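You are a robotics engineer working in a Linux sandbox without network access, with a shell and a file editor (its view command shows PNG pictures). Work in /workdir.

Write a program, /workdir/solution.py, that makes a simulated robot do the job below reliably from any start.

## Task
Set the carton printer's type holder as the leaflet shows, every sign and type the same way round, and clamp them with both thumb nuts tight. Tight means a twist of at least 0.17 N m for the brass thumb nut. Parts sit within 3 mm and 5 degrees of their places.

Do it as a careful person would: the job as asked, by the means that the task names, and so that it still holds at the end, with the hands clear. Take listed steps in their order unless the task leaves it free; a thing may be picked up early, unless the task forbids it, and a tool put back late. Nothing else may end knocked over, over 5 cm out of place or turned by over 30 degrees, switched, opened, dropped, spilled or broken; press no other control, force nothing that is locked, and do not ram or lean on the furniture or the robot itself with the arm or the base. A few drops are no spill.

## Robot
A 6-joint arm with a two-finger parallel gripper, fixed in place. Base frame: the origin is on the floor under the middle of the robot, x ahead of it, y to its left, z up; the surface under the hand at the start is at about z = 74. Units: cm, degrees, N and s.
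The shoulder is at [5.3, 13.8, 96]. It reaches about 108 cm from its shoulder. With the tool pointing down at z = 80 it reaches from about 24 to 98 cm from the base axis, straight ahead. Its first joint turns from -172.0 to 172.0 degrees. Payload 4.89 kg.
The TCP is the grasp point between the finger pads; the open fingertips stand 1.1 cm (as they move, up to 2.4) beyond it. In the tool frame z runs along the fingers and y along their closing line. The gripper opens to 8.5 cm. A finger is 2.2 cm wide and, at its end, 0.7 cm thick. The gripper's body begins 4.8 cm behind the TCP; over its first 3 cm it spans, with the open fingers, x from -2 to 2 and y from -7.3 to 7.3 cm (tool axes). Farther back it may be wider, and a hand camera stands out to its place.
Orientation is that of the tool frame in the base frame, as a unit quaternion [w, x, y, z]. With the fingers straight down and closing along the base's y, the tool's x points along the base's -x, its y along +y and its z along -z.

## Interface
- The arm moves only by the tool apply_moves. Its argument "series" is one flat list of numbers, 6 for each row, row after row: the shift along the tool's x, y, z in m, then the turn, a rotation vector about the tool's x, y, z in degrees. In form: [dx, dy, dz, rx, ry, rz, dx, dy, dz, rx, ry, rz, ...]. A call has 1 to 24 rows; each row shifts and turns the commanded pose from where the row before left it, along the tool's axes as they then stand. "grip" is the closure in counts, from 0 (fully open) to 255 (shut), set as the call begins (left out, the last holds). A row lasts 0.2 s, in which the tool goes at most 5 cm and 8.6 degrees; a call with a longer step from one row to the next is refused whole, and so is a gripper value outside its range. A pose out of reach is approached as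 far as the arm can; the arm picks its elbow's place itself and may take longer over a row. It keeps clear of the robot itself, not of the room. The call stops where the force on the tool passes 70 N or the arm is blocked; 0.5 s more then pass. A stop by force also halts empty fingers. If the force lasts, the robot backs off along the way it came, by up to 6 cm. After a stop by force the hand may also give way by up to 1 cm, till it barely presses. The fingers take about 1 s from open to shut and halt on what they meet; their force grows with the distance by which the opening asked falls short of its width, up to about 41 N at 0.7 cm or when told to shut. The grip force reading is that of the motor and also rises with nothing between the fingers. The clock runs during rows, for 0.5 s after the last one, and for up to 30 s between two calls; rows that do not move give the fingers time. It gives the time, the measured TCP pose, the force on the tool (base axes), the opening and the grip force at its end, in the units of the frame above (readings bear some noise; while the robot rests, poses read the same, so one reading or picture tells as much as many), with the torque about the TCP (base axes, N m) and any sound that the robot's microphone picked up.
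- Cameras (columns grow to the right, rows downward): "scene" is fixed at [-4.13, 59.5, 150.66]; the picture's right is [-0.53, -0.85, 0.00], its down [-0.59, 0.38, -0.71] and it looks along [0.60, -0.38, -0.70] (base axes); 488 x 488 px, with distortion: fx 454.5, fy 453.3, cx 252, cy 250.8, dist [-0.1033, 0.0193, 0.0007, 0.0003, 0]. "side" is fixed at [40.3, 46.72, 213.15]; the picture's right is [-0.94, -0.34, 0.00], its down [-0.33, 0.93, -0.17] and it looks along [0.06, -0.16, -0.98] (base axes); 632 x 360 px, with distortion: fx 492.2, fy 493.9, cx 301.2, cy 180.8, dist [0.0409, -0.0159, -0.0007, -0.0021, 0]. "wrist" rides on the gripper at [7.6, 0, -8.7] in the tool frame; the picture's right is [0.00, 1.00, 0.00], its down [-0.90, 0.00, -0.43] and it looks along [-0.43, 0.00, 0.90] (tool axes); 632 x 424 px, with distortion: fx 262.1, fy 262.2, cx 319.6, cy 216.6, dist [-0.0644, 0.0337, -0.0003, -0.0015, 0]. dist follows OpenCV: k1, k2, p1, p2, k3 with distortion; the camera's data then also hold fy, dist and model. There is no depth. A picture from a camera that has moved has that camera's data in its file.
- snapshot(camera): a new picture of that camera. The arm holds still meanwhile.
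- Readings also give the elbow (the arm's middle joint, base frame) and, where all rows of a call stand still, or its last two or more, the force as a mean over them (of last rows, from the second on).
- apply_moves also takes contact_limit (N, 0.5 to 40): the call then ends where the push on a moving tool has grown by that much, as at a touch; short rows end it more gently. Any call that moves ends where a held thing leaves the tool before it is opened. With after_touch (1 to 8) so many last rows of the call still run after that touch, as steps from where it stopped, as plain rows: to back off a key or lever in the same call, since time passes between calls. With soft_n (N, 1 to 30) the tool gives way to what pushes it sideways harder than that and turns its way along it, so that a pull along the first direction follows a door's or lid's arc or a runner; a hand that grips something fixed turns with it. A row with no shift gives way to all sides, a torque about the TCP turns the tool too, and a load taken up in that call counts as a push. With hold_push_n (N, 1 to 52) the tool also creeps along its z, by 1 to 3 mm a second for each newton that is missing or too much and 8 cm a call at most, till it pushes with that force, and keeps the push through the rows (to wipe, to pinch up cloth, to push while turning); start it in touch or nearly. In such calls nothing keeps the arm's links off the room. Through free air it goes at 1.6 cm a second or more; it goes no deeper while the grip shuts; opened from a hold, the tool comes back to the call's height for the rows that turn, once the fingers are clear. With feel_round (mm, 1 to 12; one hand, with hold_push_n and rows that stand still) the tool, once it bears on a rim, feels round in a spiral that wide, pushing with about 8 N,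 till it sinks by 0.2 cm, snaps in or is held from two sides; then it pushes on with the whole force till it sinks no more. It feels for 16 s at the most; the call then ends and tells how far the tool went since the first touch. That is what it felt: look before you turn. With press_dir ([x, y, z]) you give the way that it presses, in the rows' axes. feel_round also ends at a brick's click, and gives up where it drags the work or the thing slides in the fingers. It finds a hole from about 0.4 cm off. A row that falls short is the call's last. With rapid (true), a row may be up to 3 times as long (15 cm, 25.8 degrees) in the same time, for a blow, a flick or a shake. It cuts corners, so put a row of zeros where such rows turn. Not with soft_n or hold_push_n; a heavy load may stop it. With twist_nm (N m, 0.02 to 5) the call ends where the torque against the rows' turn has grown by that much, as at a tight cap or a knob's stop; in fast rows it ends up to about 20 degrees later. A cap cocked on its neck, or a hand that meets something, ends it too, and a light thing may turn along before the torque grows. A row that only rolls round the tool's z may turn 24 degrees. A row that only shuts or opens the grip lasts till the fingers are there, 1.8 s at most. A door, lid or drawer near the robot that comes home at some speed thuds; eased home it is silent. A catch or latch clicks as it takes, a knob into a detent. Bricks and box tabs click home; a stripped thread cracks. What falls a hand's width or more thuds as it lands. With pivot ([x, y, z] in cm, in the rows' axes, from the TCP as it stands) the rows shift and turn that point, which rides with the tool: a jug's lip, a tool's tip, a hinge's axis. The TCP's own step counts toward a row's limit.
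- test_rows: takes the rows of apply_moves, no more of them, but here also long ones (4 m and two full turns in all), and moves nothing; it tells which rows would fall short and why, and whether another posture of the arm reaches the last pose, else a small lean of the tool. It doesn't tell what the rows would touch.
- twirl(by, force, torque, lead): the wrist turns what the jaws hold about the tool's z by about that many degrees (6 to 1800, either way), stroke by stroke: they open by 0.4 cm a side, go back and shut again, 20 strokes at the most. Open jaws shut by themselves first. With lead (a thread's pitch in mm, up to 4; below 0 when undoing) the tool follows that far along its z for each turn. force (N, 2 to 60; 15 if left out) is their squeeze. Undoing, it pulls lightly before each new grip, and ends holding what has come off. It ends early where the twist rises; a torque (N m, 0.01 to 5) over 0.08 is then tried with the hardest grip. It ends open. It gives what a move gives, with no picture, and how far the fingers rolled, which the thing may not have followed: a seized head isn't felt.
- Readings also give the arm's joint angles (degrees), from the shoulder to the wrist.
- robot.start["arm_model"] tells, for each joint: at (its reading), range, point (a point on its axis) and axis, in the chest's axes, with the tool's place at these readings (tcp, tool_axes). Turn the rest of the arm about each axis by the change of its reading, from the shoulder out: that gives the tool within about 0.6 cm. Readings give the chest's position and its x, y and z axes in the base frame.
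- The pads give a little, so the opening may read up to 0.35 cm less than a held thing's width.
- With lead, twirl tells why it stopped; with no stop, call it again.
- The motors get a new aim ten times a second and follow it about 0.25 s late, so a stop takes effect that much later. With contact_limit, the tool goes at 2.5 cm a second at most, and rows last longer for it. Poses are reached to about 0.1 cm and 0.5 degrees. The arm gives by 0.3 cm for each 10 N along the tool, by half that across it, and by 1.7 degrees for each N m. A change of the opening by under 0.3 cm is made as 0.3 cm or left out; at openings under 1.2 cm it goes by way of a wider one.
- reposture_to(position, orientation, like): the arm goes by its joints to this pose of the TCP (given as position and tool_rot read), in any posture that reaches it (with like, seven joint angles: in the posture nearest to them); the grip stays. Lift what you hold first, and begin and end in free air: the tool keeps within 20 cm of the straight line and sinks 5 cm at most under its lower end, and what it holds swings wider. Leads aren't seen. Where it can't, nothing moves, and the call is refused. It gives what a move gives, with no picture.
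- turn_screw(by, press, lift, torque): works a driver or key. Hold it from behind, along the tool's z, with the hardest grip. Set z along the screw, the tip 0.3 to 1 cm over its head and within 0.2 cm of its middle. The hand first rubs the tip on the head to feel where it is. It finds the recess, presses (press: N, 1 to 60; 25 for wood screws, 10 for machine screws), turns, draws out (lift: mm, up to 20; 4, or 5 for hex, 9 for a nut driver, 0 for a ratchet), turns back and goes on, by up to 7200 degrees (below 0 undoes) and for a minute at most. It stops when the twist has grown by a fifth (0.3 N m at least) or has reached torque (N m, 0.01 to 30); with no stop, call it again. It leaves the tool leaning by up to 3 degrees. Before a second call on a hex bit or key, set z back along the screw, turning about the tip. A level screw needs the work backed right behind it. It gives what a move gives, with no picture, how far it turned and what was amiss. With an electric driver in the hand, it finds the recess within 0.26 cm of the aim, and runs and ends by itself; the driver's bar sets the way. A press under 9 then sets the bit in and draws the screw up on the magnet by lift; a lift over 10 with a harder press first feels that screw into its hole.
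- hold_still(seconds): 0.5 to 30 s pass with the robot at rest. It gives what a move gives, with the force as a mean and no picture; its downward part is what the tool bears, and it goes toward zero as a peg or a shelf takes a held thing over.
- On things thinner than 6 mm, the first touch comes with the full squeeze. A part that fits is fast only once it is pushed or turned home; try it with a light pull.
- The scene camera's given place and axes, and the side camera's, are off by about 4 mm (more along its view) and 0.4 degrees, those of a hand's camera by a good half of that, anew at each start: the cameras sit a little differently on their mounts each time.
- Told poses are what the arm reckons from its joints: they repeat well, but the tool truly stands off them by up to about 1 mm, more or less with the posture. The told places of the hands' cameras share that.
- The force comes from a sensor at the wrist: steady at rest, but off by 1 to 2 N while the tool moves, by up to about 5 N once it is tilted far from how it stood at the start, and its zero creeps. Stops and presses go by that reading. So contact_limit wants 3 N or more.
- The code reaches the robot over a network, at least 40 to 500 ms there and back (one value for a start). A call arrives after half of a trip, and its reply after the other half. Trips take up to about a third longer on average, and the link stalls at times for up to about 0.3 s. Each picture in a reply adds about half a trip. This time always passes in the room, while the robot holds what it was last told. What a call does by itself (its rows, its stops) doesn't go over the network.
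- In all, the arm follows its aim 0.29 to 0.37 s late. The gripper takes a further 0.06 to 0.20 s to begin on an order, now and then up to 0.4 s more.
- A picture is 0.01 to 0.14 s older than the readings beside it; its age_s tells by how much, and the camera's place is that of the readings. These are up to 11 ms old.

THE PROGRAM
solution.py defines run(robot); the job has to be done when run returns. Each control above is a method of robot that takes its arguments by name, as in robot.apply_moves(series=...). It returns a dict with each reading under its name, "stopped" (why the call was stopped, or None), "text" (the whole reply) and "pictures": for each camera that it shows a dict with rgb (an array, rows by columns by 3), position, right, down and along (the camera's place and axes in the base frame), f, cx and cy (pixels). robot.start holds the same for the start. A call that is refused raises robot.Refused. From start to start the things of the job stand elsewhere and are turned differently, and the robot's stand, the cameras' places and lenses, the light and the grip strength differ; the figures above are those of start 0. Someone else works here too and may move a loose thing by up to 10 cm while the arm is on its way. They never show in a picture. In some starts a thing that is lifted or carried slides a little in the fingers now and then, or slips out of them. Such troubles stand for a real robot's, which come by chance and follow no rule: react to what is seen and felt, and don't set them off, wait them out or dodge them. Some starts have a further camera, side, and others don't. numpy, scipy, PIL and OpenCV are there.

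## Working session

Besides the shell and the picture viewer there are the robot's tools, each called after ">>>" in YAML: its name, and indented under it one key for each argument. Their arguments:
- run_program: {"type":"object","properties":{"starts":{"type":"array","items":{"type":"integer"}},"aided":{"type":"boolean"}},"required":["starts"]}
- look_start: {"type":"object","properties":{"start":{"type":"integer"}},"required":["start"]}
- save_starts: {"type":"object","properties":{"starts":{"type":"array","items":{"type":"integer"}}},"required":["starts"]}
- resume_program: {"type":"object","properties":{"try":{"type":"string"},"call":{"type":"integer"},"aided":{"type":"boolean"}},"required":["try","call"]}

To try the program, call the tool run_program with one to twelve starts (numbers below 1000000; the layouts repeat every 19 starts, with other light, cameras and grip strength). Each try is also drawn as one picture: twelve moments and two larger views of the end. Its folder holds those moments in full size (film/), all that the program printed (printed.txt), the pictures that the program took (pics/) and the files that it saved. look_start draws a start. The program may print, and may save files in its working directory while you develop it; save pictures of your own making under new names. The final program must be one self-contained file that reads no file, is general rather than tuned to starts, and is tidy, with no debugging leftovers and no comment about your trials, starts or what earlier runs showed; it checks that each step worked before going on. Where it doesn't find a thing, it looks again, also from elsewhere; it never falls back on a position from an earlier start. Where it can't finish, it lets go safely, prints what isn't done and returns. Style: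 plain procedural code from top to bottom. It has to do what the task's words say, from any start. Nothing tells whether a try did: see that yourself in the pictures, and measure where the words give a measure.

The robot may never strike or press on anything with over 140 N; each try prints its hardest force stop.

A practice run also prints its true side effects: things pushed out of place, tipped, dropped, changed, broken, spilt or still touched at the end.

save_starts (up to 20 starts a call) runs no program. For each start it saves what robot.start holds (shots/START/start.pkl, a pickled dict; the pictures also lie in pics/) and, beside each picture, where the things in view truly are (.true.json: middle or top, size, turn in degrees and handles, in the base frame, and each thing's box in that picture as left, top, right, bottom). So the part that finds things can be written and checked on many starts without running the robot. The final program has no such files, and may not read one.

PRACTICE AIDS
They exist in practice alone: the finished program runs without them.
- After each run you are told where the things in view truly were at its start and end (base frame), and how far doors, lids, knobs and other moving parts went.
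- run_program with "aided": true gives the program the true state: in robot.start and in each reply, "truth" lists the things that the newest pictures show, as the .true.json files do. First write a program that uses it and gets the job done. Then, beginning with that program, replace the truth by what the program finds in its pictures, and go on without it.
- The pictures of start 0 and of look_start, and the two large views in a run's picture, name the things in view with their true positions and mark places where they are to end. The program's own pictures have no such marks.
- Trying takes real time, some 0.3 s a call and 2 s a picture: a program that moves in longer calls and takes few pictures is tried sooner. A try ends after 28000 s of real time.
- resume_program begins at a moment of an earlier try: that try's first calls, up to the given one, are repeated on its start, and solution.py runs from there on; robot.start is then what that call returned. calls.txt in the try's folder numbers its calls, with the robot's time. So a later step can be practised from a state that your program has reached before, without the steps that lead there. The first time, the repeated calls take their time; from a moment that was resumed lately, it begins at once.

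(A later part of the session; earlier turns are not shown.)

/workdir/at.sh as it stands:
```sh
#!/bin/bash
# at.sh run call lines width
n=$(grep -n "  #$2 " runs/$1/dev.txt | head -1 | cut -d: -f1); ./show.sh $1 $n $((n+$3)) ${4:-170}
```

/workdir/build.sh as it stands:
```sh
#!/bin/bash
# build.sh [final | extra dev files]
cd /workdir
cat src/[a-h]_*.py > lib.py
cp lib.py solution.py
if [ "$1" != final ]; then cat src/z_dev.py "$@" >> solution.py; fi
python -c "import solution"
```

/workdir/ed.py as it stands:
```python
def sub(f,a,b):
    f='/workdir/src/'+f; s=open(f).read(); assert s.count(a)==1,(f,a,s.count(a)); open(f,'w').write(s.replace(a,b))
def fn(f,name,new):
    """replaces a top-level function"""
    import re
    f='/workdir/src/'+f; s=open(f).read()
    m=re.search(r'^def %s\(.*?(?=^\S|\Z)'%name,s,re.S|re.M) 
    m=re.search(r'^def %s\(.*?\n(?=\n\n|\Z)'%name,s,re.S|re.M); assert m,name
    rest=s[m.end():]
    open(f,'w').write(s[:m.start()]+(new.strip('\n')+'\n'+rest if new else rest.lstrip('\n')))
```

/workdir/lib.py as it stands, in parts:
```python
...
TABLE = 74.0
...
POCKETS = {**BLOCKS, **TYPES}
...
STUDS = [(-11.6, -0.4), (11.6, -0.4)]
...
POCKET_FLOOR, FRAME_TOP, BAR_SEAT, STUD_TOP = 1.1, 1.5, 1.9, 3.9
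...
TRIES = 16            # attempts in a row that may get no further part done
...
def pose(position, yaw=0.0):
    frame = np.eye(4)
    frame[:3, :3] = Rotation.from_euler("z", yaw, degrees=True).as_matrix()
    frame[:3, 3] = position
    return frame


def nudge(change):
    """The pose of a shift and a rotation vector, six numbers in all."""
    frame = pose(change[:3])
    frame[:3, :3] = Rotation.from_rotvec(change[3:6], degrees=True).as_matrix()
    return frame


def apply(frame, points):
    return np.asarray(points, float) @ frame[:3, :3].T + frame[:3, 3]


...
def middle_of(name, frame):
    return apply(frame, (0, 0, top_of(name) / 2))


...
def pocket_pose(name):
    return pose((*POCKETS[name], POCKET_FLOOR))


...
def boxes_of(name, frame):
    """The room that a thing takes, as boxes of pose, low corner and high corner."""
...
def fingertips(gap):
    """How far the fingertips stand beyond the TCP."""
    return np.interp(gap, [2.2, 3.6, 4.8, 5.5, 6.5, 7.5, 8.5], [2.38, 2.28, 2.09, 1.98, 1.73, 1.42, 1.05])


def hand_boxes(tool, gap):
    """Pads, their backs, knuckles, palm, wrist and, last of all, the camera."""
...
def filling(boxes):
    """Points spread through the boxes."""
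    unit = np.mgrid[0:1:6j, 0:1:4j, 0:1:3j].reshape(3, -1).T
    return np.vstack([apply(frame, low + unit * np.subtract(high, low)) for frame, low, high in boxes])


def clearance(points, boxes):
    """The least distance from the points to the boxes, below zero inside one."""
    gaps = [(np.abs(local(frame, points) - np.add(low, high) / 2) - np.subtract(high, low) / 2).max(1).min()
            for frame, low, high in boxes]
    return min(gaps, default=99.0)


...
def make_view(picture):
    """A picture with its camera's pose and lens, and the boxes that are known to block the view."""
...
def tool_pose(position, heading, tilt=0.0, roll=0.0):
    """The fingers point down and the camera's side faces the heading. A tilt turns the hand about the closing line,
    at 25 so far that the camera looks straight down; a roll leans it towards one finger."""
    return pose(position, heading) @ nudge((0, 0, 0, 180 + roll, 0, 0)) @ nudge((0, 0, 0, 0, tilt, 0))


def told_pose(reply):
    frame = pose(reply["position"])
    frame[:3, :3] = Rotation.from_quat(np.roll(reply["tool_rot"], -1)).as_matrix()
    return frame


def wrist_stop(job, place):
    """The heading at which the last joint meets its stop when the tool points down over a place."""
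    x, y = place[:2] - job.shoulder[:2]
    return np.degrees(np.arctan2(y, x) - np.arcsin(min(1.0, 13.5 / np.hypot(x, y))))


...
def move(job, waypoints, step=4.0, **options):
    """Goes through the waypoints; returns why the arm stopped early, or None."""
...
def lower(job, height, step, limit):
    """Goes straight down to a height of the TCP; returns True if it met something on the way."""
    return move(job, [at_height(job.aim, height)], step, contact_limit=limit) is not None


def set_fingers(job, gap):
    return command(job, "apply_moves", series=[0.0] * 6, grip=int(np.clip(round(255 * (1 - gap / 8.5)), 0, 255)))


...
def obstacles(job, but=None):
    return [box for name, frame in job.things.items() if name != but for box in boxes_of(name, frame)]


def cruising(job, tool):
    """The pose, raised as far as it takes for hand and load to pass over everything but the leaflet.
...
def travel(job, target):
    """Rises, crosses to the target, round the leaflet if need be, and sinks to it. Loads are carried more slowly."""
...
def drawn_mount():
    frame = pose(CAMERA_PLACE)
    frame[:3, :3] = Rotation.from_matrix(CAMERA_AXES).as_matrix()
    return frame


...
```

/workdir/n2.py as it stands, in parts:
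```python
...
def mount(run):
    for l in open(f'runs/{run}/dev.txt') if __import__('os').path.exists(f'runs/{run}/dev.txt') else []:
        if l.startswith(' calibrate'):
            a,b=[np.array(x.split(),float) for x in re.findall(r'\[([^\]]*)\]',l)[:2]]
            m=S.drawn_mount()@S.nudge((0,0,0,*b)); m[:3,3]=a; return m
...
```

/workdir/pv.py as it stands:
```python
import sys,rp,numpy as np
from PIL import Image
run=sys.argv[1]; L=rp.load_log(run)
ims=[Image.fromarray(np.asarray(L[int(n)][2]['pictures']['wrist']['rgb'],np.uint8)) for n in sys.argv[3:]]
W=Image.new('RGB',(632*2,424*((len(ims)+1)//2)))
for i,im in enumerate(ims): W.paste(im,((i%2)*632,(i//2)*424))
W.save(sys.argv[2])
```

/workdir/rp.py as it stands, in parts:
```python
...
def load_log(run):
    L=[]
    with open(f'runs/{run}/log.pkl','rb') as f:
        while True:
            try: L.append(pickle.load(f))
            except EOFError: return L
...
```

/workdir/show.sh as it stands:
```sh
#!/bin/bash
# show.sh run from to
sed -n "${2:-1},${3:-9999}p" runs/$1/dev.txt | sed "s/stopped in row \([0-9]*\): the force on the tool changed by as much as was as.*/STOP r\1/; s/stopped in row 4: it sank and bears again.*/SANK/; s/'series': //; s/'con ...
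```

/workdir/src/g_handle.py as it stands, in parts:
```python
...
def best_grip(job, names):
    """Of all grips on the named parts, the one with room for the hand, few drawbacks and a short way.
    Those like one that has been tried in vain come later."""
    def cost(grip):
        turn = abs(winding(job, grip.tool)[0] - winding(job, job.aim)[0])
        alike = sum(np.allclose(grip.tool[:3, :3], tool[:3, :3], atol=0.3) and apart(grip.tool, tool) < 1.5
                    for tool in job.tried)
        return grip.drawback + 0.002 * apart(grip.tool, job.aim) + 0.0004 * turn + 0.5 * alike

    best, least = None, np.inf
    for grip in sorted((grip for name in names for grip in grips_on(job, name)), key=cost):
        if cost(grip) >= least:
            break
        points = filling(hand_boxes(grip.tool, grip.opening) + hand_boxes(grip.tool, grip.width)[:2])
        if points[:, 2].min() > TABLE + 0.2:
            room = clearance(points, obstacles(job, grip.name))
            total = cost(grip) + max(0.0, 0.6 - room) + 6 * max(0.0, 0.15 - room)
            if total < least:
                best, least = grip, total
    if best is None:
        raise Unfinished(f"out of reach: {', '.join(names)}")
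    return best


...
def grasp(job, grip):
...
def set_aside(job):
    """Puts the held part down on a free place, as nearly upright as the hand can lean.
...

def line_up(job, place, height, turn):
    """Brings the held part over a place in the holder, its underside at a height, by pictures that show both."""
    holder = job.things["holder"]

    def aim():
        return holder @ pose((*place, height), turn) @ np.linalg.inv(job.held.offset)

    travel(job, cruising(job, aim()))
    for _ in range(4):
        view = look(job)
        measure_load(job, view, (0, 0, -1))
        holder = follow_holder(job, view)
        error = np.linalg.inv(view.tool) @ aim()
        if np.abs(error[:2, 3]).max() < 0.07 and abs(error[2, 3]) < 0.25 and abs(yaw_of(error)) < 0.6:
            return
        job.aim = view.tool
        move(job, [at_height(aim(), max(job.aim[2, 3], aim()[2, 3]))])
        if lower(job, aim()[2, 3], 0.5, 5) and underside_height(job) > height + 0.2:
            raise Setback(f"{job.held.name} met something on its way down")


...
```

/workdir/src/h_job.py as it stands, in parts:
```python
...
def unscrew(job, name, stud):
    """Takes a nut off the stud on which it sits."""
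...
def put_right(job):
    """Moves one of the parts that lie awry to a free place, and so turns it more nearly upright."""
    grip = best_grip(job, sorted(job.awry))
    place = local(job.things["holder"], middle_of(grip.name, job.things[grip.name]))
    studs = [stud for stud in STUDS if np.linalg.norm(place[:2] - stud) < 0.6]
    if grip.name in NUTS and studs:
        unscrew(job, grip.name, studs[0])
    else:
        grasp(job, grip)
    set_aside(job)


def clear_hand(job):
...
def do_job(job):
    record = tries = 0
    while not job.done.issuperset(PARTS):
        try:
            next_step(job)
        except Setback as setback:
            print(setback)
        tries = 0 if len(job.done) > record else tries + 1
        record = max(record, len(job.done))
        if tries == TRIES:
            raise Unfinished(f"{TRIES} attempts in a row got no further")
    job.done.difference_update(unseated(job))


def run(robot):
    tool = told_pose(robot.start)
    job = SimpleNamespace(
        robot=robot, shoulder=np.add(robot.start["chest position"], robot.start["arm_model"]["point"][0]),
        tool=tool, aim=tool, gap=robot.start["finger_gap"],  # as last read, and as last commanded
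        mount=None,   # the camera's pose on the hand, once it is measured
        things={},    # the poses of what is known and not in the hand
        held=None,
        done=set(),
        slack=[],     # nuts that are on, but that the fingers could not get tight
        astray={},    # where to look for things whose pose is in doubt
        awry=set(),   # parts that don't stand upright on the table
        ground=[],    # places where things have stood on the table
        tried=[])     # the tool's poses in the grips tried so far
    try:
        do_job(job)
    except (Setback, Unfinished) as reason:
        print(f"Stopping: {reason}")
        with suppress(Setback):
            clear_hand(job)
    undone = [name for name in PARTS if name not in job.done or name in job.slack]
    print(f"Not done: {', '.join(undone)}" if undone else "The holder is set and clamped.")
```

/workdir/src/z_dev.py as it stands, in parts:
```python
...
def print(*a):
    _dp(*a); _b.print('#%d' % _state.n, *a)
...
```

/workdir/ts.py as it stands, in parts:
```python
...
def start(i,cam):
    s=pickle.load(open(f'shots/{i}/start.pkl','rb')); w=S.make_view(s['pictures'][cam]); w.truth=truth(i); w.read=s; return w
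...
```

```bash
cd /workdir; grep -n -A5 "best_grip one nut" runs/024_start47/dev.txt | grep -v "snap" | sed "s/stopped in row \([0-9]*\): the force.*/STOP r\1/; s/'series': //; s/true.*//" | cut -c1-170 | tail -96; python pv.py 024_start47 a0.png 374 376 378 380
```

```text
635-   #395 1034s apply {1, 'grip': 157} -> [70.64 35.62 87.59] h61.5 gap 3.33 F[-0.7, 0.9, 0.5]  
636-   #396 1037s apply {11} -> [68.95 33.33 81.8 ] h125.5 gap 3.33 F[-0.6, 0.3, 0.1]  
637-   #397 1040s apply {10, 'contact_limit': 6} -> [68.97 33.3  79.03] h125.5 gap 3.33 F[-1.1, 0.4, 1.8] STOP r8
638-the fingers met something on their way down to one nut
639-   #398 1041s apply {3} -> [68.96 33.3  81.79] h125.5 gap 3.33 F[-0.8, 0.3, -0.1]  
--
658: best_grip one nut direct 0 tilt 0 roll 0 lean 0 w 2.5 open 4.1 drawback 0.43 room 0.01 tool [69.33 32.55 77.51] y104.4 l0.0 part [69.22 32.99 75.1 ] y-75.6 l0.0 
659-   #409 1091s apply {1, 'grip': 133} -> [71.83 31.61 87.6 ] h-28.2 gap 4.08 F[-0.7, 0.4, -0.3]  
660-   #410 1097s apply {24} -> [69.84 32.37 82.93] h150.2 gap 4.08 F[-0.5, -0.2, 0.7]  
661-   #411 1099s apply {7} -> [69.33 32.53 81.8 ] h104.4 gap 4.08 F[-0.2, 0.6, 0.2]  
662-   #412 1101s apply {10, 'contact_limit': 6} -> [69.35 32.55 78.92] h104.5 gap 4.08 F[-0.3, 0.3, 2.2] STOP r8
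663-the fingers met something on their way down to one nut
--
683: best_grip one nut direct 0 tilt 0 roll 0 lean 0 w 2.5 open 3.3 drawback 0.59 room 0.07 tool [69.34 32.5  77.51] y-77.9 l0.0 part [69.25 32.94 75.1 ] y-117.9 l0.0 
684-   #424 1152s apply {1, 'grip': 157} -> [71.75 31.52 87.64] h-28.0 gap 3.26 F[-1.0, 0.7, -0.1]  
685-   #425 1155s apply {9} -> [69.31 32.49 81.81] h-77.7 gap 3.26 F[-0.3, 0.0, 0.5]  
686-   #426 1158s apply {10, 'contact_limit': 6} -> [69.32 32.5  79.04] h-77.7 gap 3.26 F[-0.8, -0.1, 1.7] STOP r8
687-the fingers met something on their way down to one nut
688-   #427 1159s apply {3} -> [69.31 32.43 81.8 ] h-77.7 gap 3.26 F[-0.7, 0.7, 0.0]  
--
707: best_grip one nut direct 0 tilt 0 roll 0 lean 0 w 2.5 open 3.3 drawback 0.59 room 0.07 tool [68.97 33.33 77.51] y125.5 l0.0 part [69.23 32.97 75.1 ] y-74.5 l0.0 
708-   #438 1209s apply {1, 'grip': 157} -> [70.67 35.6  87.58] h61.6 gap 3.33 F[-0.9, 0.1, 0.5]  
709-   #439 1212s apply {10} -> [68.94 33.36 81.8 ] h125.5 gap 3.33 F[-1.1, 0.1, 0.5]  
710-   #440 1214s apply {10, 'contact_limit': 6} -> [68.96 33.38 79.02] h125.5 gap 3.33 F[-1.3, 0.1, 1.5] STOP r8
711-the fingers met something on their way down to one nut
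712-   #441 1216s apply {3} -> [68.98 33.4  81.78] h125.5 gap 3.33 F[-0.9, -0.3, 0.4]  
--
731: best_grip one nut direct 0 tilt 0 roll 0 lean 0 w 2.5 open 4.1 drawback 0.43 room 0.03 tool [68.94 33.31 77.51] y-49.5 l0.0 part [69.23 32.96 75.1 ] y-169.5 l0.0 
732-   #452 1265s apply {1, 'grip': 133} -> [71.88 31.56 87.56] h-28.4 gap 4.08 F[-1.2, 0.9, -0.1]  
733-   #453 1267s apply {5} -> [68.95 33.27 81.87] h-49.5 gap 4.08 F[-0.4, -0.1, 0.3]  
734-   #454 1269s apply {10, 'contact_limit': 6} -> [68.98 33.27 78.94] h-49.5 gap 4.08 F[-0.9, -0.1, 1.6] STOP r8
735-the fingers met something on their way down to one nut
736-   #455 1271s apply {3} -> [68.96 33.27 81.82] h-49.5 gap 4.08 F[-0.7, 0.1, -0.2]  
--
755: best_grip one nut direct 0 tilt 0 roll 0 lean 0 w 2.5 open 3.3 drawback 0.59 room -0.10 tool [69.69 32.95 77.51] y174.1 l0.0 part [69.25 33.   75.1 ] y154.1 l0.0 
756-   #466 1319s apply {1, 'grip': 157} -> [70.58 35.6  87.61] h61.6 gap 3.33 F[-0.5, 0.2, 0.2]  
757-   #467 1324s apply {17} -> [69.66 33.01 81.81] h174.2 gap 3.33 F[-0.7, 0.3, -0.1]  
758-   #468 1326s apply {10, 'contact_limit': 6} -> [69.65 33.01 79.03] h174.0 gap 3.33 F[-0.2, 0.3, 1.6] STOP r8
759-the fingers met something on their way down to one nut
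760-   #469 1328s apply {3} -> [69.63 33.   81.83] h174.2 gap 3.33 F[-1.5, 0.4, -0.5]  
--
779: best_grip one nut direct 0 tilt 0 roll 0 lean 0 w 2.5 open 3.3 drawback 0.59 room 0.11 tool [68.95 33.33 77.51] y-52.1 l0.0 part [69.23 32.98 75.1 ] y-72.1 l0.0 
780-   #480 1379s apply {1, 'grip': 157} -> [71.81 31.51 87.63] h-28.1 gap 3.23 F[-1.1, 0.3, -0.2]  
781-   #481 1380s apply {5} -> [68.98 33.25 81.87] h-52.1 gap 3.23 F[-0.9, 0.0, 0.3]  
782-   #482 1383s apply {10, 'contact_limit': 6} -> [68.96 33.25 79.03] h-52.1 gap 3.23 F[-0.3, 0.2, 1.8] STOP r8
783-the fingers met something on their way down to one nut
784-   #483 1384s apply {3} -> [68.98 33.27 81.8 ] h-52.1 gap 3.23 F[-0.7, 0.6, -0.2]  
--
803: best_grip one nut direct 0 tilt 0 roll 0 lean 0 w 2.5 open 3.3 drawback 0.59 room 0.11 tool [69.33 32.55 77.51] y101.7 l0.0 part [69.23 32.99 75.1 ] y-158.3 l0.0 
804-   #494 1433s apply {1, 'grip': 157} -> [70.59 35.67 87.6 ] h61.5 gap 3.23 F[-0.4, 0.3, 0.5]  
805-   #495 1436s apply {8} -> [69.35 32.63 81.84] h101.8 gap 3.23 F[-0.5, 0.1, 0.4]  
806-   #496 1438s apply {10, 'contact_limit': 6} -> [69.38 32.59 79.02] h101.8 gap 3.23 F[-0.3, 0.2, 1.1] STOP r9
807-the fingers met something on their way down to one nut
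808-   #497 1440s apply {3} -> [69.36 32.59 81.8 ] h101.8 gap 3.23 F[-0.3, 0.1, -0.5]  
--
827: best_grip one nut direct 0 tilt 0 roll 0 lean 0 w 2.5 open 3.3 drawback 0.59 room -0.12 tool [69.68 32.9  77.51] y-8.4 l0.0 part [69.23 32.97 75.1 ] y-68.4 l0.0 
828-   #508 1489s apply {1, 'grip': 157} -> [71.91 31.64 87.6 ] h-28.3 gap 3.33 F[-0.2, 0.6, -0.1]  
829-   #509 1491s apply {5} -> [69.67 32.94 81.87] h-8.3 gap 3.33 F[0.2, 0.4, 0.3]  
830-   #510 1493s apply {10, 'contact_limit': 6} -> [69.65 32.95 79.03] h-8.4 gap 3.33 F[0.1, 0.6, 1.5] STOP r9
831-the fingers met something on their way down to one nut
832-   #511 1495s apply {3} -> [69.73 32.91 81.78] h-8.4 gap 3.33 F[-0.2, -0.2, -0.2]  
--
851: best_grip one nut direct 0 tilt 30 roll 0 lean 30 w 2.5 open 3.3 drawback 1.03 room -0.02 tool [70.46 32.9  78.6 ] y176.8 l30.0 part [69.23 32.97 75.1 ] y16.8 l0.0 
852-   #522 1543s apply {1, 'grip': 157} -> [70.74 35.6  87.64] h61.5 gap 3.33 F[-0.5, 0.1, 0.2]  
853-   #523 1549s apply {21} -> [72.5  32.78 82.02] h176.8 gap 3.33 F[0.2, 1.4, -0.7]  
854-   #524 1551s apply {9, 'contact_limit': 6} -> [70.57 32.9  78.62] h176.6 gap 3.33 F[0.4, 1.2, -0.8]  
855-   #525 1553s apply {1, 'grip': 255} -> [70.64 32.88 78.72] h176.6 gap 0.00 F[0.7, 1.4, -0.4] stopped in row 1: the held thing left the tool; the commanded pose is  
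856-   #526 1555s apply {1, 'grip': 157} -> [70.64 32.88 78.72] h176.6 gap 3.26 F[0.4, 1.2, -0.9]  
--
877: best_grip one nut direct 0 tilt 0 roll 0 lean 0 w 2.5 open 4.7 drawback 0.18 room -0.10 tool [68.5  33.27 77.51] y129.0 l0.0 part [68.5  33.27 75.1 ] y69.0 l0.0 
878-   #538 1608s apply {1, 'grip': 115} -> [71.87 31.56 87.62] h-28.4 gap 4.62 F[-0.7, 0.3, 0.0]  
879-   #539 1614s apply {24} -> [68.91 33.03 82.46] h151.6 gap 4.62 F[-0.6, 0.1, 0.6]  
880-   #540 1616s apply {4} -> [68.57 33.24 81.88] h129.3 gap 4.62 F[0.1, 0.4, 0.8]  
881-   #541 1618s apply {10, 'contact_limit': 6} -> [68.59 33.25 78.83] h129.3 gap 4.62 F[-0.4, 0.3, 1.6] STOP r9
882-the fingers met something on their way down to one nut
--
902: best_grip one nut direct 0 tilt 0 roll 0 lean 0 w 2.5 open 3.3 drawback 0.53 room -0.13 tool [68.51 33.23 78.36] y-26.7 l0.0 part [68.51 33.23 75.1 ] y-26.7 l0.0 
903-   #553 1669s apply {1, 'grip': 157} -> [71.06 31.89 87.62] h-28.0 gap 3.26 F[-0.7, 0.4, -0.3]  
904-   #554 1671s apply {3} -> [68.47 33.29 81.86] h-26.9 gap 3.26 F[0.0, 0.6, 0.3]  
905-   #555 1673s apply {8, 'contact_limit': 6} -> [68.46 33.24 79.03] h-26.9 gap 3.26 F[-0.2, 0.0, 1.3] STOP r8
906-   #556 1675s apply {1, 'grip': 255} -> [68.46 33.24 79.03] h-26.9 gap 0.00 F[-0.5, 0.2, -0.2]  
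907-   #557 1676s apply {1, 'grip': 157} -> [68.46 33.24 79.03] h-26.9 gap 3.26 F[0.0, 0.5, 0.2]  
--
928: best_grip one nut direct 0 tilt 0 roll 0 lean 0 w 2.5 open 4.7 drawback 0.29 room -0.15 tool [68.51 32.8  78.16] y-89.7 l0.0 part [68.51 33.25 75.1 ] y110.3 l0.0 
929-   #569 1726s apply {1, 'grip': 115} -> [69.92 35.87 87.64] h62.2 gap 4.69 F[-0.2, 0.8, 0.4]  
930-   #570 1732s apply {24} -> [68.67 33.21 82.65] h-119.6 gap 4.69 F[-0.4, 0.9, 0.0]  
931-   #571 1733s apply {5} -> [68.54 32.78 81.88] h-89.7 gap 4.69 F[0.1, 0.6, -0.1]  
932-   #572 1736s apply {9, 'contact_limit': 6} -> [68.57 32.72 78.83] h-89.7 gap 4.69 F[0.2, 0.2, 1.3] STOP r9
933-   #573 1738s apply {1, 'grip': 255} -> [68.51 32.73 79.09] h-89.8 gap 0.00 F[-3.7, -0.2, 6.8]  
--
955: best_grip one nut direct 0 tilt 0 roll 0 lean 0 w 2.5 open 3.3 drawback 0.53 room -0.13 tool [68.51 33.26 78.36] y153.0 l0.0 part [68.51 33.26 75.1 ] y13.0 l0.0 
956-   #586 1791s apply {1, 'grip': 157} -> [69.86 35.86 87.6 ] h62.0 gap 3.23 F[-0.2, 0.6, 0.0]  
957-   #587 1795s apply {14} -> [68.53 33.26 81.85] h153.0 gap 3.23 F[-0.1, 0.3, 0.4]  
958-   #588 1797s apply {8, 'contact_limit': 6} -> [68.51 33.26 79.01] h153.0 gap 3.23 F[-0.4, 0.1, 1.4] STOP r8
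959-   #589 1799s apply {1, 'grip': 255} -> [68.51 33.26 79.01] h153.0 gap 0.00 F[-0.2, 0.4, 0.3]  
960-   #590 1800s apply {1, 'grip': 157} -> [68.51 33.26 79.01] h153.0 gap 3.26 F[-0.1, 0.4, 0.0]  
```

View /workdir/a0.png

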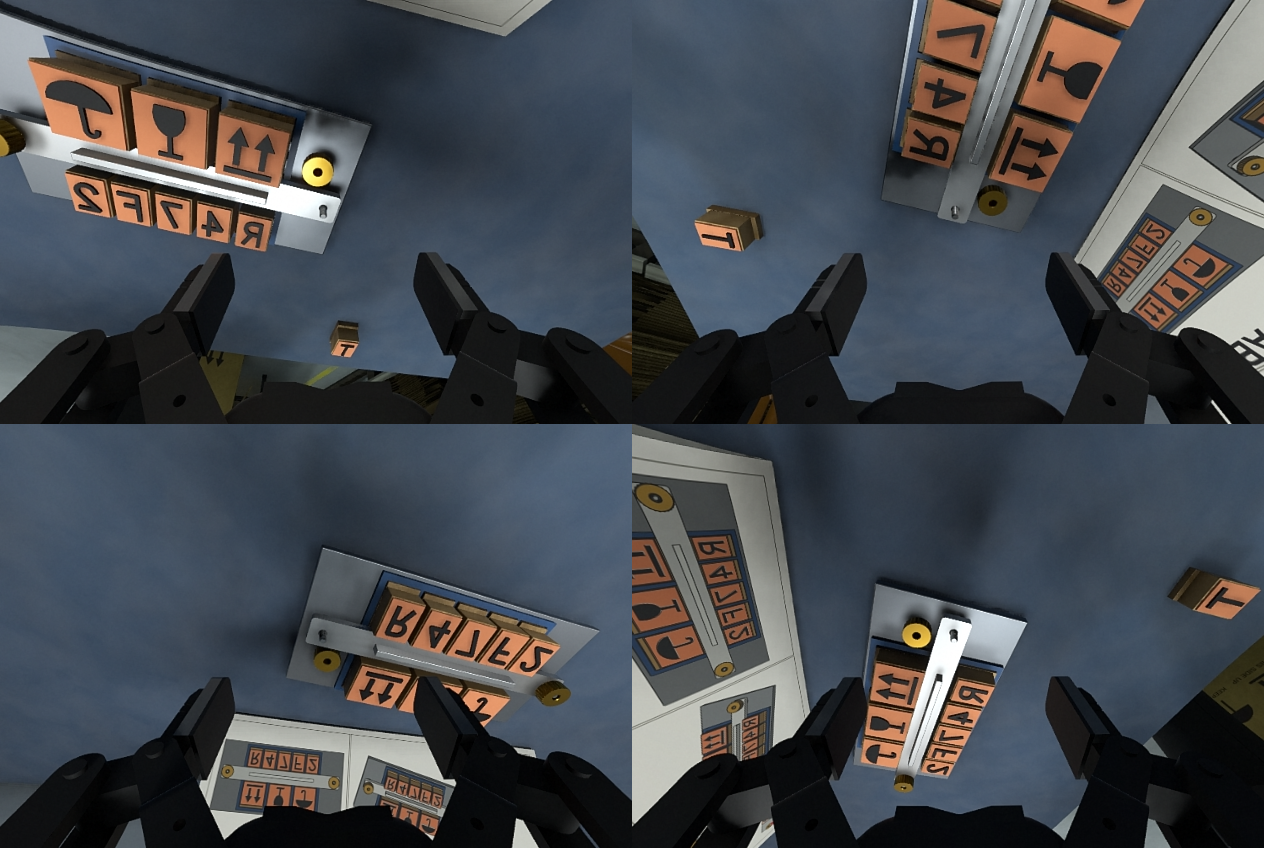

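```bash
cd /workdir; python - <<'E'
from ed import *
sub('g_handle.py','''        points = filling(hand_boxes(grip.tool, grip.opening) + hand_boxes(grip.tool, grip.width)[:2])
        if points[:, 2].min() > TABLE + 0.2:
            room = clearance(points, obstacles(job, grip.name))
            total = cost(grip) + max(0.0, 0.6 - room) + 6 * max(0.0, 0.15 - room)
''','''        on_the_way = [box for back in (0.6, 1.2) for box in hand_boxes(grip.tool @ pose((0, 0, -back)), grip.opening)[:4]]
        points = filling(hand_boxes(grip.tool, grip.opening) + hand_boxes(grip.tool, grip.width)[:2] + on_the_way)
        if points[:, 2].min() > TABLE + 0.2:
            grip.room = clearance(points, obstacles(job, grip.name))
            total = cost(grip) + max(0.0, 0.6 - grip.room) + 6 * max(0.0, 0.15 - grip.room)
''')
sub('g_handle.py','''def line_up(job''','''def slide_clear(job, name):
    """Presses the shut fingertips on a part that lies too cramped for a grip, and draws it towards free room."""
    boxes, body = obstacles(job, name), filling(boxes_of(name, job.things[name]))
    top = np.array([*middle_of(name, job.things[name])[:2], body[:, 2].max() + fingertips(0)])
    way = max((pose((0, 0, 0), heading)[:3, 0] for heading in range(0, 360, 15)),
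              key=lambda way: sum(clearance(body + (0, 0, 0.8) + way * distance, boxes) for distance in (0.5, 1, 2, 3)))
    tools = [tool_pose(top, wrist_stop(job, top) + turn) for turn in range(90, 270, 15)]
    set_fingers(job, 0.0)
    travel(job, cruising(job, max(tools, key=lambda tool: clearance(filling(hand_boxes(tool, 0.0)), boxes))))
    job.astray[name] = top[:2]
    if lower(job, top[2] - 1.5, 0.15, 4):
        move(job, [pose(2.5 * way - (0, 0, 0.1)) @ job.aim], 0.5, contact_limit=12)


def line_up(job''')
sub('h_job.py','''        unscrew(job, grip.name, studs[0])
    else:
        grasp(job, grip)
    set_aside(job)
''','''        unscrew(job, grip.name, studs[0])
    elif grip.room < 0.1 and job.tries % 2:
        slide_clear(job, grip.name)
    else:
        grasp(job, grip)
''')
sub('h_job.py','''    """Moves one of the parts that lie awry to a free place, and so turns it more nearly upright."""''','''    """Takes up one of the parts that lie awry, to be set aside more nearly upright, or gets it out of a tight corner."""''')
sub('h_job.py','''    record = tries = 0
''','''    record = 0
''')
sub('h_job.py','''        tries = 0 if len(job.done) > record else tries + 1
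        record = max(record, len(job.done))
        if tries == TRIES:''','''        job.tries = 0 if len(job.done) > record else job.tries + 1
        record = max(record, len(job.done))
        if job.tries == TRIES:''')
sub('h_job.py','''        tried=[])     # the tool's poses in the grips tried so far''','''        tried=[],     # the tool's poses in the grips tried so far
        tries=0)      # attempts since a further part was done''')
E
grep calibrate runs/024_start47/dev.txt; grep -n "  #37[0-3] " runs/024_start47/dev.txt; grep -m3 take_stock runs/024_start47/dev.txt | cut -c1-400
cat > src/x_resume.py <<'E'

import re as _re
_dj = do_job
def do_job(job):
    if job.robot.start['clock'] > 5:
        line = [l for l in open('/workdir/runs/%s/dev.txt' % RES_RUN) if l.startswith(' calibrate')][0] if 0 else RES_CAL
        a, b, h, l = [np.array(x.split(), float) for x in _re.findall(r'\[([^\]]*)\]', line)[:4]]
        yh, yl = map(float, _re.findall(r' y(-?[\d.]+)', line))
        job.mount = drawn_mount() @ nudge((0, 0, 0, *b)); job.mount[:3, 3] = a
        H = job.things['holder'] = pose(h, yh); job.things['leaflet'] = H @ pose(l, yl)
        for n in POCKETS: job.things[n] = H @ pocket_pose(n)
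        job.things['bar'] = H @ pose((0, -0.4, BAR_SEAT)); job.things['other nut'] = H @ pose((*STUDS[0], 2.7))
        job.done = {*POCKETS, 'bar', 'other nut'}; job.things['T'] = pose((59.4, 9.9, 74), -45)
        job.ground = [apply(H, (x, y, 0))[:2] for x in (-25, 25) for y in (-16, 3)]
        job.astray['one nut'] = job.tool[:2, 3]
    _dj(job)
def screw_down(job):
    set_fingers(job, 3.5); return 0.3
_th = top_height
def top_height(job, place, expected):
    return expected if tuple(place) in STUDS else _th(job, place, expected)
E
echo "RES_CAL = '$(grep calibrate runs/024_start47/dev.txt)'" >> src/x_resume.py; ./build.sh src/x_resume.py
```

```text
 calibrate [ 7.39 -0.14 -8.75] [-0.11 -0.15 -0.03] [60.39 38.82 74.  ] y-46.6 l0.0 leaflet [-0.54 12.38 -0.12] y6.0 l0.0
590:   #370 929s apply {'series': 4, 'grip': 150} -> [67.96 30.02 82.17] h133.5 gap 3.47 F[-0.6, 0.5, 0.1]  
592:   #371 930s apply {'series': 2} -> [67.91 30.03 86.  ] h133.5 gap 3.47 F[-0.5, 0.7, 0.0]  
593:   #372 932s apply {'series': 1, 'grip': 0} -> [67.92 30.03 85.99] h133.5 gap 8.53 F[-0.3, 0.4, 0.1]  
594:   #373 935s apply {'series': 12} -> [69.5  32.67 87.6 ] h59.2 gap 8.53 F[-0.7, 0.3, 0.3]  
 take_stock 4 [87.51 19.03 74.  ] y11.4 l0.0; R [67.42 20.1  74.  ] y-64.0 l0.0; 7 [78.24  6.58 74.  ] y160.7 l0.0; one nut [49.91 57.38 74.  ] y0.0 l0.0; 2 [78.95 27.05 74.  ] y-44.6 l0.0
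 take_stock 4 [87.4  19.06 74.  ] y11.0 l0.0; F [36.28 27.53 74.  ] y158.9 l0.0; T [59.37  9.87 74.  ] y-44.7 l0.0; R [67.31 20.14 74.  ] y-64.4 l0.0; 2 [78.84 27.09 74.  ] y-44.9 l0.0; bar [41.49 33.91 74.  ] y139.5 l0.0; other nut [41.62 21.82 74.  ] y0.0 l0.0; 7 [78.13  6.61 74.  ] y160.2 l0.0
 take_stock F [36.39 27.79 74.  ] y158.7 l0.0; umbrella [45.3  64.74 74.  ] y84.7 l0.0; R [67.32 20.44 74.  ] y-64.8 l0.0; glass [25.5  37.82 74.  ] y-152.9 l0.0; bar [41.62 34.13 74.  ] y139.5 l0.0; other nut [41.71 22.09 74.  ] y0.0 l0.0; one nut [49.97 57.62 74.  ] y0.0 l0.0; arrows [24.66 55.51 74.  ] y-81.3 l0.0
```

>>> resume_program:
  try: "024_start47"
  call: 370
  aided: true

```text
start 47: the program ran to its end; ended at 1619 s after 184 calls; force stops 0; side effects: none; picture: runs/025_start47/film.png
truly, at the start (base frame, cm): type holder middle [60.4, 38.8, 76.0], turned -47.0 degrees; arrows block middle [24.8, 55.6, 75.5], turned -82.0 degrees; glass block middle [25.5, 37.8, 75.5], turned -153.0 degrees; umbrella block middle [45.5, 64.7, 75.5], turned 84.0 degrees; letter ar type middle [67.4, 20.2, 75.5], turned -65.0 degrees; figure four type middle [87.5, 19.0, 75.5], turned 11.0 degrees; figure seven type middle [78.2, 6.5, 75.5], turned 160.0 degrees; letter ef type middle [36.4, 27.7, 75.5], turned 158.0 degrees; figure two type middle [79.0, 27.1, 75.5], turned -45.0 degrees; clamp bar middle [41.6, 34.0, 74.9], turned -41.0 degrees; brass thumb nut middle [50.1, 57.6, 74.7], turned -7.0 degrees; brass thumb nut middle [41.7, 22.0, 74.7], turned -124.0 degrees; letter tee type middle [59.4, 9.9, 75.5], turned -45.0 degrees; leaflet middle [75.5, 55.4, 87.3], turned -42.0 degrees
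truly, at the end (base frame, cm): type holder middle [60.4, 38.8, 76.0], turned -47.0 degrees; arrows block middle [66.4, 37.1, 76.6], turned -47.0 degrees; glass block middle [62.7, 41.0, 76.6], turned -46.0 degrees; umbrella block middle [59.1, 44.9, 76.6], turned -47.0 degrees; letter ar type middle [62.1, 31.6, 76.6], turned -47.0 degrees; figure four type middle [59.9, 34.0, 76.6], turned -47.0 degrees; figure seven type middle [57.7, 36.4, 76.6], turned -47.0 degrees; letter ef type middle [55.6, 38.7, 76.6], turned -47.0 degrees; figure two type middle [53.4, 41.0, 76.6], turned -47.0 degrees; clamp bar middle [60.1, 38.5, 76.9], turned -47.0 degrees; brass thumb nut middle [68.0, 30.0, 78.0], turned -113.0 degrees; brass thumb nut middle [52.2, 47.0, 77.4], turned 162.0 degrees; leaflet middle [75.5, 55.4, 87.3], turned -42.0 degrees; letter tee type middle [59.4, 9.9, 75.5], turned -45.0 degrees
#10 DEV one nut [69.25 33.02 75.8 ] y148 tilt 0 true [([69.3, 33.0, 75.8], 54.0, 0)] awry
#13 the fingers met something on their way down to one nut
#24 DEV one nut [69.24 32.97 75.8 ] y153 tilt 0 true [([69.3, 33.0, 75.8], 54.0, 0)] awry
#27 the fingers met something on their way down to one nut
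#38 DEV one nut [69.23 32.96 75.8 ] y16 tilt 0 true [([69.3, 33.0, 75.8], 54.0, 0)] awry
#54 DEV one nut [69.39 32.84 75.8 ] y16 tilt 0 true [([69.5, 32.8, 75.8], 54.0, 0)] awry
#60 the fingers did not close on one nut as they should
#71 DEV one nut [68.73 32.98 76.15] y-25 tilt 0 true [([68.7, 33.0, 75.8], 58.0, 0)] awry
#87 DEV one nut [69.36 32.85 75.8 ] y61 tilt 0 true [([69.4, 32.9, 75.8], 58.0, 0)] awry
#90 the fingers met something on their way down to one nut
#101 DEV one nut [69.33 32.85 75.8 ] y18 tilt 0 true [([69.4, 32.9, 75.8], 58.0, 0)] awry
#116 DEV one nut [69.38 32.89 75.8 ] y-116 tilt 0 true [([69.4, 32.9, 75.8], 58.0, 0)] awry
#120 the fingers met something on their way down to one nut
#131 DEV one nut [69.36 32.88 75.8 ] y-74 tilt 0 true [([69.4, 32.9, 75.8], 58.0, 0)] awry
#146 DEV one nut [69.54 33.01 75.8 ] y93 tilt 0 true [([69.6, 33.0, 75.8], 55.0, 0)] awry
#182 one nut withstands 0.30 N m
#184 The holder is set and clamped.
#184 real time 2573
```

```bash
cd /workdir; for n in 38 71 101 131; do ./at.sh 025_start47 $n 16 190 | grep -v "take_stock\|snap\|upside\|locate\|DEV"; echo; done; ./at.sh 025_start47 146 16 190 | grep -v "take_stock\|snap\|upside\|locate\|DEV"; ./at.sh 025_start47 10 14 190 | grep -v "take_stock\|snap\|upside\|locate\|DEV"
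```

```text
 best_grip one nut direct 0 tilt 30 roll 0 lean 30 w 2.5 open 3.3 drawback 1.02 room -0.02 tool [70.46 32.88 78.6 ] y176.3 l30.0 part [69.23 32.96 75.1 ] y16.3 l0.0 true [([69.3, 33.0, 75.8]
   #39 1091s {1, 'grip': 255} -> [71.86 31.46 87.61] h-28.1 gap 0.00 F[-1.1, 0.8, 0.4]  
   #40 1096s {24} -> [69.59 32.67 82.49] h151.8 gap 0.00 F[-0.8, 0.4, 0.6]  
   #41 1098s {5} -> [69.26 32.85 81.64] h121.8 gap 0.00 F[-1.0, 0.3, 0.8]  
   #42 1103s {24, cl: 4} -> [69.23 32.9  78.89] h121.8 gap 0.00 F[-0.2, 0.5, 1.4] STOP r21
   #43 1105s {7, cl: 12} -> [71.63 33.52 78.78] h121.8 gap 0.00 F[-0.9, 0.3, 0.5]  
   #44 1107s {3} -> [71.6  33.5  81.65] h121.8 gap 0.00 F[-0.6, 0.6, 0.1]  
   #45 1108s {3} -> [71.61 33.51 86.04] h121.8 gap 0.00 F[-0.6, 0.3, -0.3]  

 best_grip one nut direct 0 tilt 0 roll 0 lean 0 w 2.5 open 4.1 drawback 0.12 room -0.11 tool [68.73 32.98 78.21] y-44.9 l0.0 part [68.73 32.98 75.45] y-24.9 l0.0 true [([68.7, 33.0, 75.8], 
   #72 1224s {1, 'grip': 255} -> [71.97 31.43 87.59] h-28.5 gap 0.00 F[-0.9, 0.7, -0.1]  
   #73 1230s {24} -> [68.97 32.88 82.21] h151.8 gap 0.00 F[-0.4, 0.0, 0.4]  
   #74 1232s {3} -> [68.77 33.01 81.71] h136.7 gap 0.00 F[-0.6, 0.6, 0.1]  
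   #75 1236s {24, cl: 4} -> [68.76 33.   78.87] h136.8 gap 0.00 F[-0.5, 0.3, 0.9] STOP r21
   #76 1239s {7, cl: 12} -> [71.16 33.62 78.79] h136.7 gap 0.00 F[-0.7, 0.0, 1.0]  
   #77 1240s {3} -> [71.17 33.62 81.71] h136.8 gap 0.00 F[-0.3, 0.5, 0.4]  
   #78 1242s {3} -> [71.12 33.6  86.03] h136.8 gap 0.00 F[-0.8, 0.3, -0.1]  

 best_grip one nut direct 0 tilt 0 roll 0 lean 0 w 2.5 open 4.7 drawback 0.28 room -0.15 tool [69.   33.15 78.16] y137.8 l0.0 part [69.33 32.85 75.1 ] y17.8 l0.0 true [([69.4, 32.9, 75.8], 5
   #102 1348s {1, 'grip': 255} -> [70.74 35.52 87.59] h61.4 gap 0.00 F[-0.8, 0.8, 0.4]  
   #103 1351s {10} -> [69.28 32.95 81.69] h121.3 gap 0.00 F[-0.7, 0.7, 0.4]  
   #104 1356s {24, cl: 4} -> [69.28 32.96 78.89] h121.3 gap 0.00 F[-0.5, 0.5, 1.3] STOP r22
   #105 1358s {7, cl: 12} -> [71.45 34.2  78.75] h121.3 gap 0.00 F[-1.1, -0.1, 0.4]  
   #106 1360s {3} -> [71.53 34.17 81.69] h121.3 gap 0.00 F[-0.2, 0.3, -0.2]  
   #107 1361s {3} -> [71.51 34.14 85.99] h121.3 gap 0.00 F[-1.1, 0.4, -0.1]  
   #108 1363s {1, 'grip': 0} -> [71.51 34.14 85.97] h121.3 gap 8.53 F[-1.1, 0.5, 0.0]  

 best_grip one nut direct 0 tilt 0 roll 0 lean 0 w 2.5 open 4.7 drawback 0.15 room -0.15 tool [69.36 32.88 78.16] y-34.2 l0.0 part [69.36 32.88 75.1 ] y-74.2 l0.0 true [([69.4, 32.9, 75.8], 
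   #132 1471s {1, 'grip': 255} -> [72.02 31.5  87.57] h-28.5 gap 0.00 F[-0.8, 0.7, -0.1]  
   #133 1475s {16} -> [69.37 32.91 81.65] h-133.7 gap 0.00 F[-0.2, 0.3, 0.4]  
   #134 1480s {24, cl: 4} -> [69.39 32.91 78.9 ] h-133.7 gap 0.00 F[-0.1, 0.2, 0.9] STOP r22
   #135 1482s {7, cl: 12} -> [71.59 34.1  78.88] h-133.7 gap 0.00 F[-1.4, 0.2, 3.6]  
   #136 1484s {3} -> [71.58 34.11 81.66] h-133.7 gap 0.00 F[-0.5, 0.3, 0.1]  
   #137 1485s {3} -> [71.59 34.13 85.98] h-133.7 gap 0.00 F[-0.5, 0.0, -0.2]  
   #138 1487s {1, 'grip': 0} -> [71.59 34.13 85.97] h-133.7 gap 8.47 F[-0.5, 0.0, -0.4]  

 best_grip one nut direct 0 tilt 0 roll 0 lean 0 w 2.5 open 3.3 drawback 0.42 room -0.05 tool [69.98 33.11 77.86] y-166.5 l0.0 part [69.54 33.01 75.1 ] y93.5 l0.0 true [([69.6, 33.0, 75.8], 
   #147 1535s {1, 'grip': 157} -> [70.72 35.47 87.59] h61.6 gap 3.23 F[-0.2, 0.3, 0.3]  
   #148 1540s {19} -> [69.98 33.1  81.66] h-166.4 gap 3.23 F[-0.2, 0.0, 0.0]  
   #149 1542s {9, cl: 6} -> [69.96 33.06 77.93] h-166.4 gap 3.23 F[0.2, 0.5, 1.1] STOP r9
   #150 1544s {1, 'grip': 255} -> [69.95 33.05 77.94] h-166.6 gap 2.45 F[-0.4, -0.2, 0.7]  
   #151 1546s {4} -> [69.97 33.05 82.11] h-166.6 gap 2.45 F[0.0, 0.5, -0.9]  
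   #152 1555s {16} -> [74.84 23.53 82.11] h-46.7 gap 2.45 F[-0.7, 0.6, -0.4]  
   #153 1560s {24, cl: 5} -> [74.79 23.58 76.83] h-46.8 gap 2.45 F[-0.3, -0.1, 0.8] STOP r20
 best_grip one nut direct 0 tilt 0 roll 0 lean 0 w 2.5 open 4.7 drawback 0.18 room -0.10 tool [69.25 33.02 77.51] y-72.4 l0.0 part [69.25 33.02 75.1 ] y147.6 l0.0 true [([69.3, 33.0, 75.8], 
   #11 979s {1, 'grip': 115} -> [70.53 28.54 87.61] h-30.5 gap 4.62 F[-1.0, 0.2, -0.3]  
   #12 981s {8} -> [69.24 33.06 81.64] h-72.6 gap 4.62 F[-0.6, -0.2, 0.6]  
   #13 984s {10, cl: 6} -> [69.29 33.07 78.85] h-72.6 gap 4.62 F[-0.4, 0.3, 2.1] STOP r9
the fingers met something on their way down to one nut
   #14 985s {3} -> [69.28 33.08 81.72] h-72.6 gap 4.62 F[-0.1, 0.5, -0.2]  
```

```bash
cd /workdir; python - <<'E'
from ed import *
sub('g_handle.py','''        move(job, [pose(2.5 * way - (0, 0, 0.1)) @ job.aim], 0.5, contact_limit=12)
''','''        move(job, [pose((0, 0, -0.22)) @ job.aim])
        move(job, [pose(2.5 * way) @ job.aim], 0.5, contact_limit=14)
''')
E
./build.sh src/x_resume.py
```

```text
(no output)
```

>>> resume_program:
  try: "024_start47"
  call: 370
  aided: true

```text
start 47: the program ran to its end; ended at 1234 s after 93 calls; force stops 0; side effects: none; picture: runs/026_start47/film.png
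truly, at the start (base frame, cm): type holder middle [60.4, 38.8, 76.0], turned -47.0 degrees; arrows block middle [24.8, 55.6, 75.5], turned -82.0 degrees; glass block middle [25.5, 37.8, 75.5], turned -153.0 degrees; umbrella block middle [45.5, 64.7, 75.5], turned 84.0 degrees; letter ar type middle [67.4, 20.2, 75.5], turned -65.0 degrees; figure four type middle [87.5, 19.0, 75.5], turned 11.0 degrees; figure seven type middle [78.2, 6.5, 75.5], turned 160.0 degrees; letter ef type middle [36.4, 27.7, 75.5], turned 158.0 degrees; figure two type middle [79.0, 27.1, 75.5], turned -45.0 degrees; clamp bar middle [41.6, 34.0, 74.9], turned -41.0 degrees; brass thumb nut middle [50.1, 57.6, 74.7], turned -7.0 degrees; brass thumb nut middle [41.7, 22.0, 74.7], turned -124.0 degrees; letter tee type middle [59.4, 9.9, 75.5], turned -45.0 degrees; leaflet middle [75.5, 55.4, 87.3], turned -42.0 degrees
truly, at the end (base frame, cm): type holder middle [60.4, 38.8, 76.0], turned -47.0 degrees; arrows block middle [66.4, 37.1, 76.6], turned -47.0 degrees; glass block middle [62.7, 41.0, 76.6], turned -46.0 degrees; umbrella block middle [59.1, 44.9, 76.6], turned -47.0 degrees; letter ar type middle [62.1, 31.6, 76.6], turned -47.0 degrees; figure four type middle [59.9, 34.0, 76.6], turned -47.0 degrees; figure seven type middle [57.7, 36.4, 76.6], turned -47.0 degrees; letter ef type middle [55.5, 38.7, 76.6], turned -47.0 degrees; figure two type middle [53.4, 41.0, 76.6], turned -47.0 degrees; clamp bar middle [60.1, 38.5, 76.9], turned -47.0 degrees; brass thumb nut middle [68.0, 30.0, 78.0], turned -105.0 degrees; brass thumb nut middle [52.2, 47.0, 77.4], turned 161.0 degrees; leaflet middle [75.5, 55.4, 87.3], turned -42.0 degrees; letter tee type middle [59.4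, 9.9, 75.5], turned -45.0 degrees
#10 DEV one nut [69.27 33.   75.8 ] y-115 tilt 0 true [([69.3, 33.0, 75.8], 54.0, 0)] awry
#13 the fingers met something on their way down to one nut
#24 DEV one nut [69.24 32.98 75.8 ] y-123 tilt 0 true [([69.3, 33.0, 75.8], 54.0, 0)] awry
#27 the fingers met something on their way down to one nut
#38 DEV one nut [69.22 33.01 75.8 ] y-120 tilt 0 true [([69.3, 33.0, 75.8], 54.0, 0)] awry
#55 DEV one nut [71.44 33.59 75.8 ] y145 tilt 0 true [([71.4, 33.5, 75.8], 54.0, 0)] awry
#91 one nut withstands 0.30 N m
#93 The holder is set and clamped.
#93 real time 614
```

```bash
cd /workdir; ./at.sh 024_start17 283 42 210 | grep -v "apply\|s {" ; grep -c "no steady" runs/0*/dev.txt | grep -v ":0"; python pv.py 024_start17 a0.png 288 290 292 294 2>&1 | tail -1
```

```text
   #285 snap
 in_pocket umbrella True [ 0.02 -0.02  0.  ] y0.0 l0.0 q1.00 true [([67.3, 28.5, 76.6], -55.0, 0)]
 in_pocket glass True [0.04 0.01 0.  ] y0.4 l0.0 q0.99 true [([70.5, 24.1, 76.6], -54.0, 0)]
 in_pocket arrows True [0.02 0.01 0.  ] y-0.4 l0.0 q1.00 true [([73.6, 19.7, 76.6], -55.0, 0)]
 in_pocket 2 True [ 0.02 -0.09  0.  ] y-0.5 l0.0 q1.00 true [([61.1, 25.4, 76.6], -55.0, 0)]
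 in_pocket F True [0.02 0.01 0.  ] y-1.1 l0.0 q1.00 true [([63.0, 22.8, 76.6], -56.0, 0)]
 in_pocket 7 True [-0.02 -0.03  0.  ] y-0.2 l0.0 q1.00 true [([64.8, 20.2, 76.6], -55.0, 0)]
 in_pocket 4 True [-0.    0.01  0.  ] y-0.0 l0.0 q1.00 true [([66.8, 17.6, 76.6], -55.0, 0)]
 in_pocket R True [ 0.07 -0.03  0.  ] y0.1 l0.0 q1.00 true [([68.6, 14.9, 76.6], -54.0, 0)]
 best_grip bar direct 1 tilt 0 roll 0 lean 0 w 0.6 open 2.2 drawback -0.48 room 3.41 tool [54.75 14.86 77.38] y125.6 l0.0 part [55.91 13.23 74.  ] y125.6 l0.0 true [([55.9, 13.2, 74.9], -55.0, 0)]
   #288 snap
 take_stock one nut [46.01  9.11 74.  ] y0.0 l0.0; bar [61.01  6.1  74.  ] y125.5 l0.0
 best_grip bar direct 1 tilt 0 roll 0 lean 0 w 0.6 open 2.2 drawback -0.48 room 3.47 tool [59.85  7.73 77.38] y125.5 l0.0 part [61.01  6.1  74.  ] y125.5 l0.0 true [([55.9, 13.2, 74.9], -55.0, 0)]
   #290 snap
 take_stock bar [55.87 13.22 74.  ] y125.5 l0.0
 best_grip bar direct 1 tilt 0 roll 0 lean 0 w 0.6 open 2.2 drawback -0.48 room 3.44 tool [54.71 14.85 77.38] y125.5 l0.0 part [55.87 13.22 74.  ] y125.5 l0.0 true [([55.9, 13.2, 74.9], -55.0, 0)]
   #292 snap
 take_stock one nut [45.98  9.16 74.  ] y0.0 l0.0; bar [60.84  6.35 74.  ] y125.5 l0.0
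 best_grip bar direct 1 tilt 0 roll 0 lean 0 w 0.6 open 2.2 drawback -0.48 room 3.47 tool [59.67  7.98 77.38] y125.5 l0.0 part [60.84  6.35 74.  ] y125.5 l0.0 true [([55.9, 13.2, 74.9], -55.0, 0)]
   #294 snap
 take_stock bar [55.88 13.2  74.  ] y125.5 l0.0
 best_grip bar direct 1 tilt 0 roll 0 lean 0 w 0.6 open 2.2 drawback -0.48 room 3.45 tool [54.71 14.83 77.38] y125.5 l0.0 part [55.88 13.2  74.  ] y125.5 l0.0 true [([55.9, 13.2, 74.9], -55.0, 0)]
   #296 snap
 take_stock one nut [45.99  9.15 74.  ] y0.0 l0.0; bar [61.38  5.61 74.  ] y125.5 l0.0
 best_grip bar direct 1 tilt 0 roll 0 lean 0 w 0.6 open 2.2 drawback -0.48 room 3.46 tool [60.22  7.23 77.38] y125.5 l0.0 part [61.38  5.61 74.  ] y125.5 l0.0 true [([55.9, 13.2, 74.9], -55.0, 0)]
   #298 snap
 take_stock bar [55.88 13.2  74.  ] y125.5 l0.0
no steady sight of the next part
   #300 snap
 in_pocket umbrella True [0.01 0.02 0.  ] y0.0 l0.0 q1.00 true [([67.3, 28.5, 76.6], -55.0, 0)]
 in_pocket glass True [0.03 0.05 0.  ] y0.4 l0.0 q1.00 true [([70.5, 24.1, 76.6], -54.0, 0)]
 in_pocket arrows True [0.02 0.05 0.  ] y-0.4 l0.0 q1.00 true [([73.6, 19.7, 76.6], -55.0, 0)]
 in_pocket 2 True [ 0.02 -0.05  0.  ] y-0.6 l0.0 q1.00 true [([61.1, 25.4, 76.6], -55.0, 0)]
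runs/019_start25/dev.txt:9
runs/024_start17/dev.txt:1
```

```bash
cd /workdir; python pv.py 024_start17 a0.png 288 290; cat > b1.py <<'E'
import pickle,numpy as np,lib as S,rp,glob,sys
np.set_printoptions(suppress=True,precision=2,linewidth=200)
def views(runs):
    for run in runs:
        L=rp.load_log(run); gap=8.5
        for n,(kk,a,r) in enumerate(L):
            if 'finger_gap' in r and kk!='snapshot': gap=r['finger_gap']; tool=S.told_pose(r)
            if kk=='snapshot' and 'wrist' in r['pictures'] and r.get('truth') and gap>1.2:
                for t in r['truth']:
                    c=np.array(t['centre'])
                    if t['name']=='clamp bar' and c[2]<75 and t['tilt']<2 and np.linalg.norm(c[:2]-tool[:2,3])<(14 if tool[2,3]<95 else 36):
                        v=S.make_view(r['pictures']['wrist']); v.solids=S.hand_boxes(tool,gap)[:-1]; v.rgb=v.rgb.astype(np.uint8)
                        yield dict(run=run,n=n,view=v,t=t,tool=tool,gap=gap)
        del L
if __name__=='__main__':
    D=[]; import collections; cnt=collections.Counter()
    for d in views(sorted(x[5:] for p in ('016','019','021','022','023','024') for x in glob.glob('runs/%s_*'%p))):
        key=(d['run'],d['tool'][2,3]<85,d['tool'][2,3]>95,d['gap']<2.5); cnt[key]+=1
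        if cnt[key]<=(8 if key[3] else 3): D.append(d)
    print(len(D)); pickle.dump(D,open('bars.pkl','wb'))
E
rm nuts.pkl; python b1.py
```

```text
299
```

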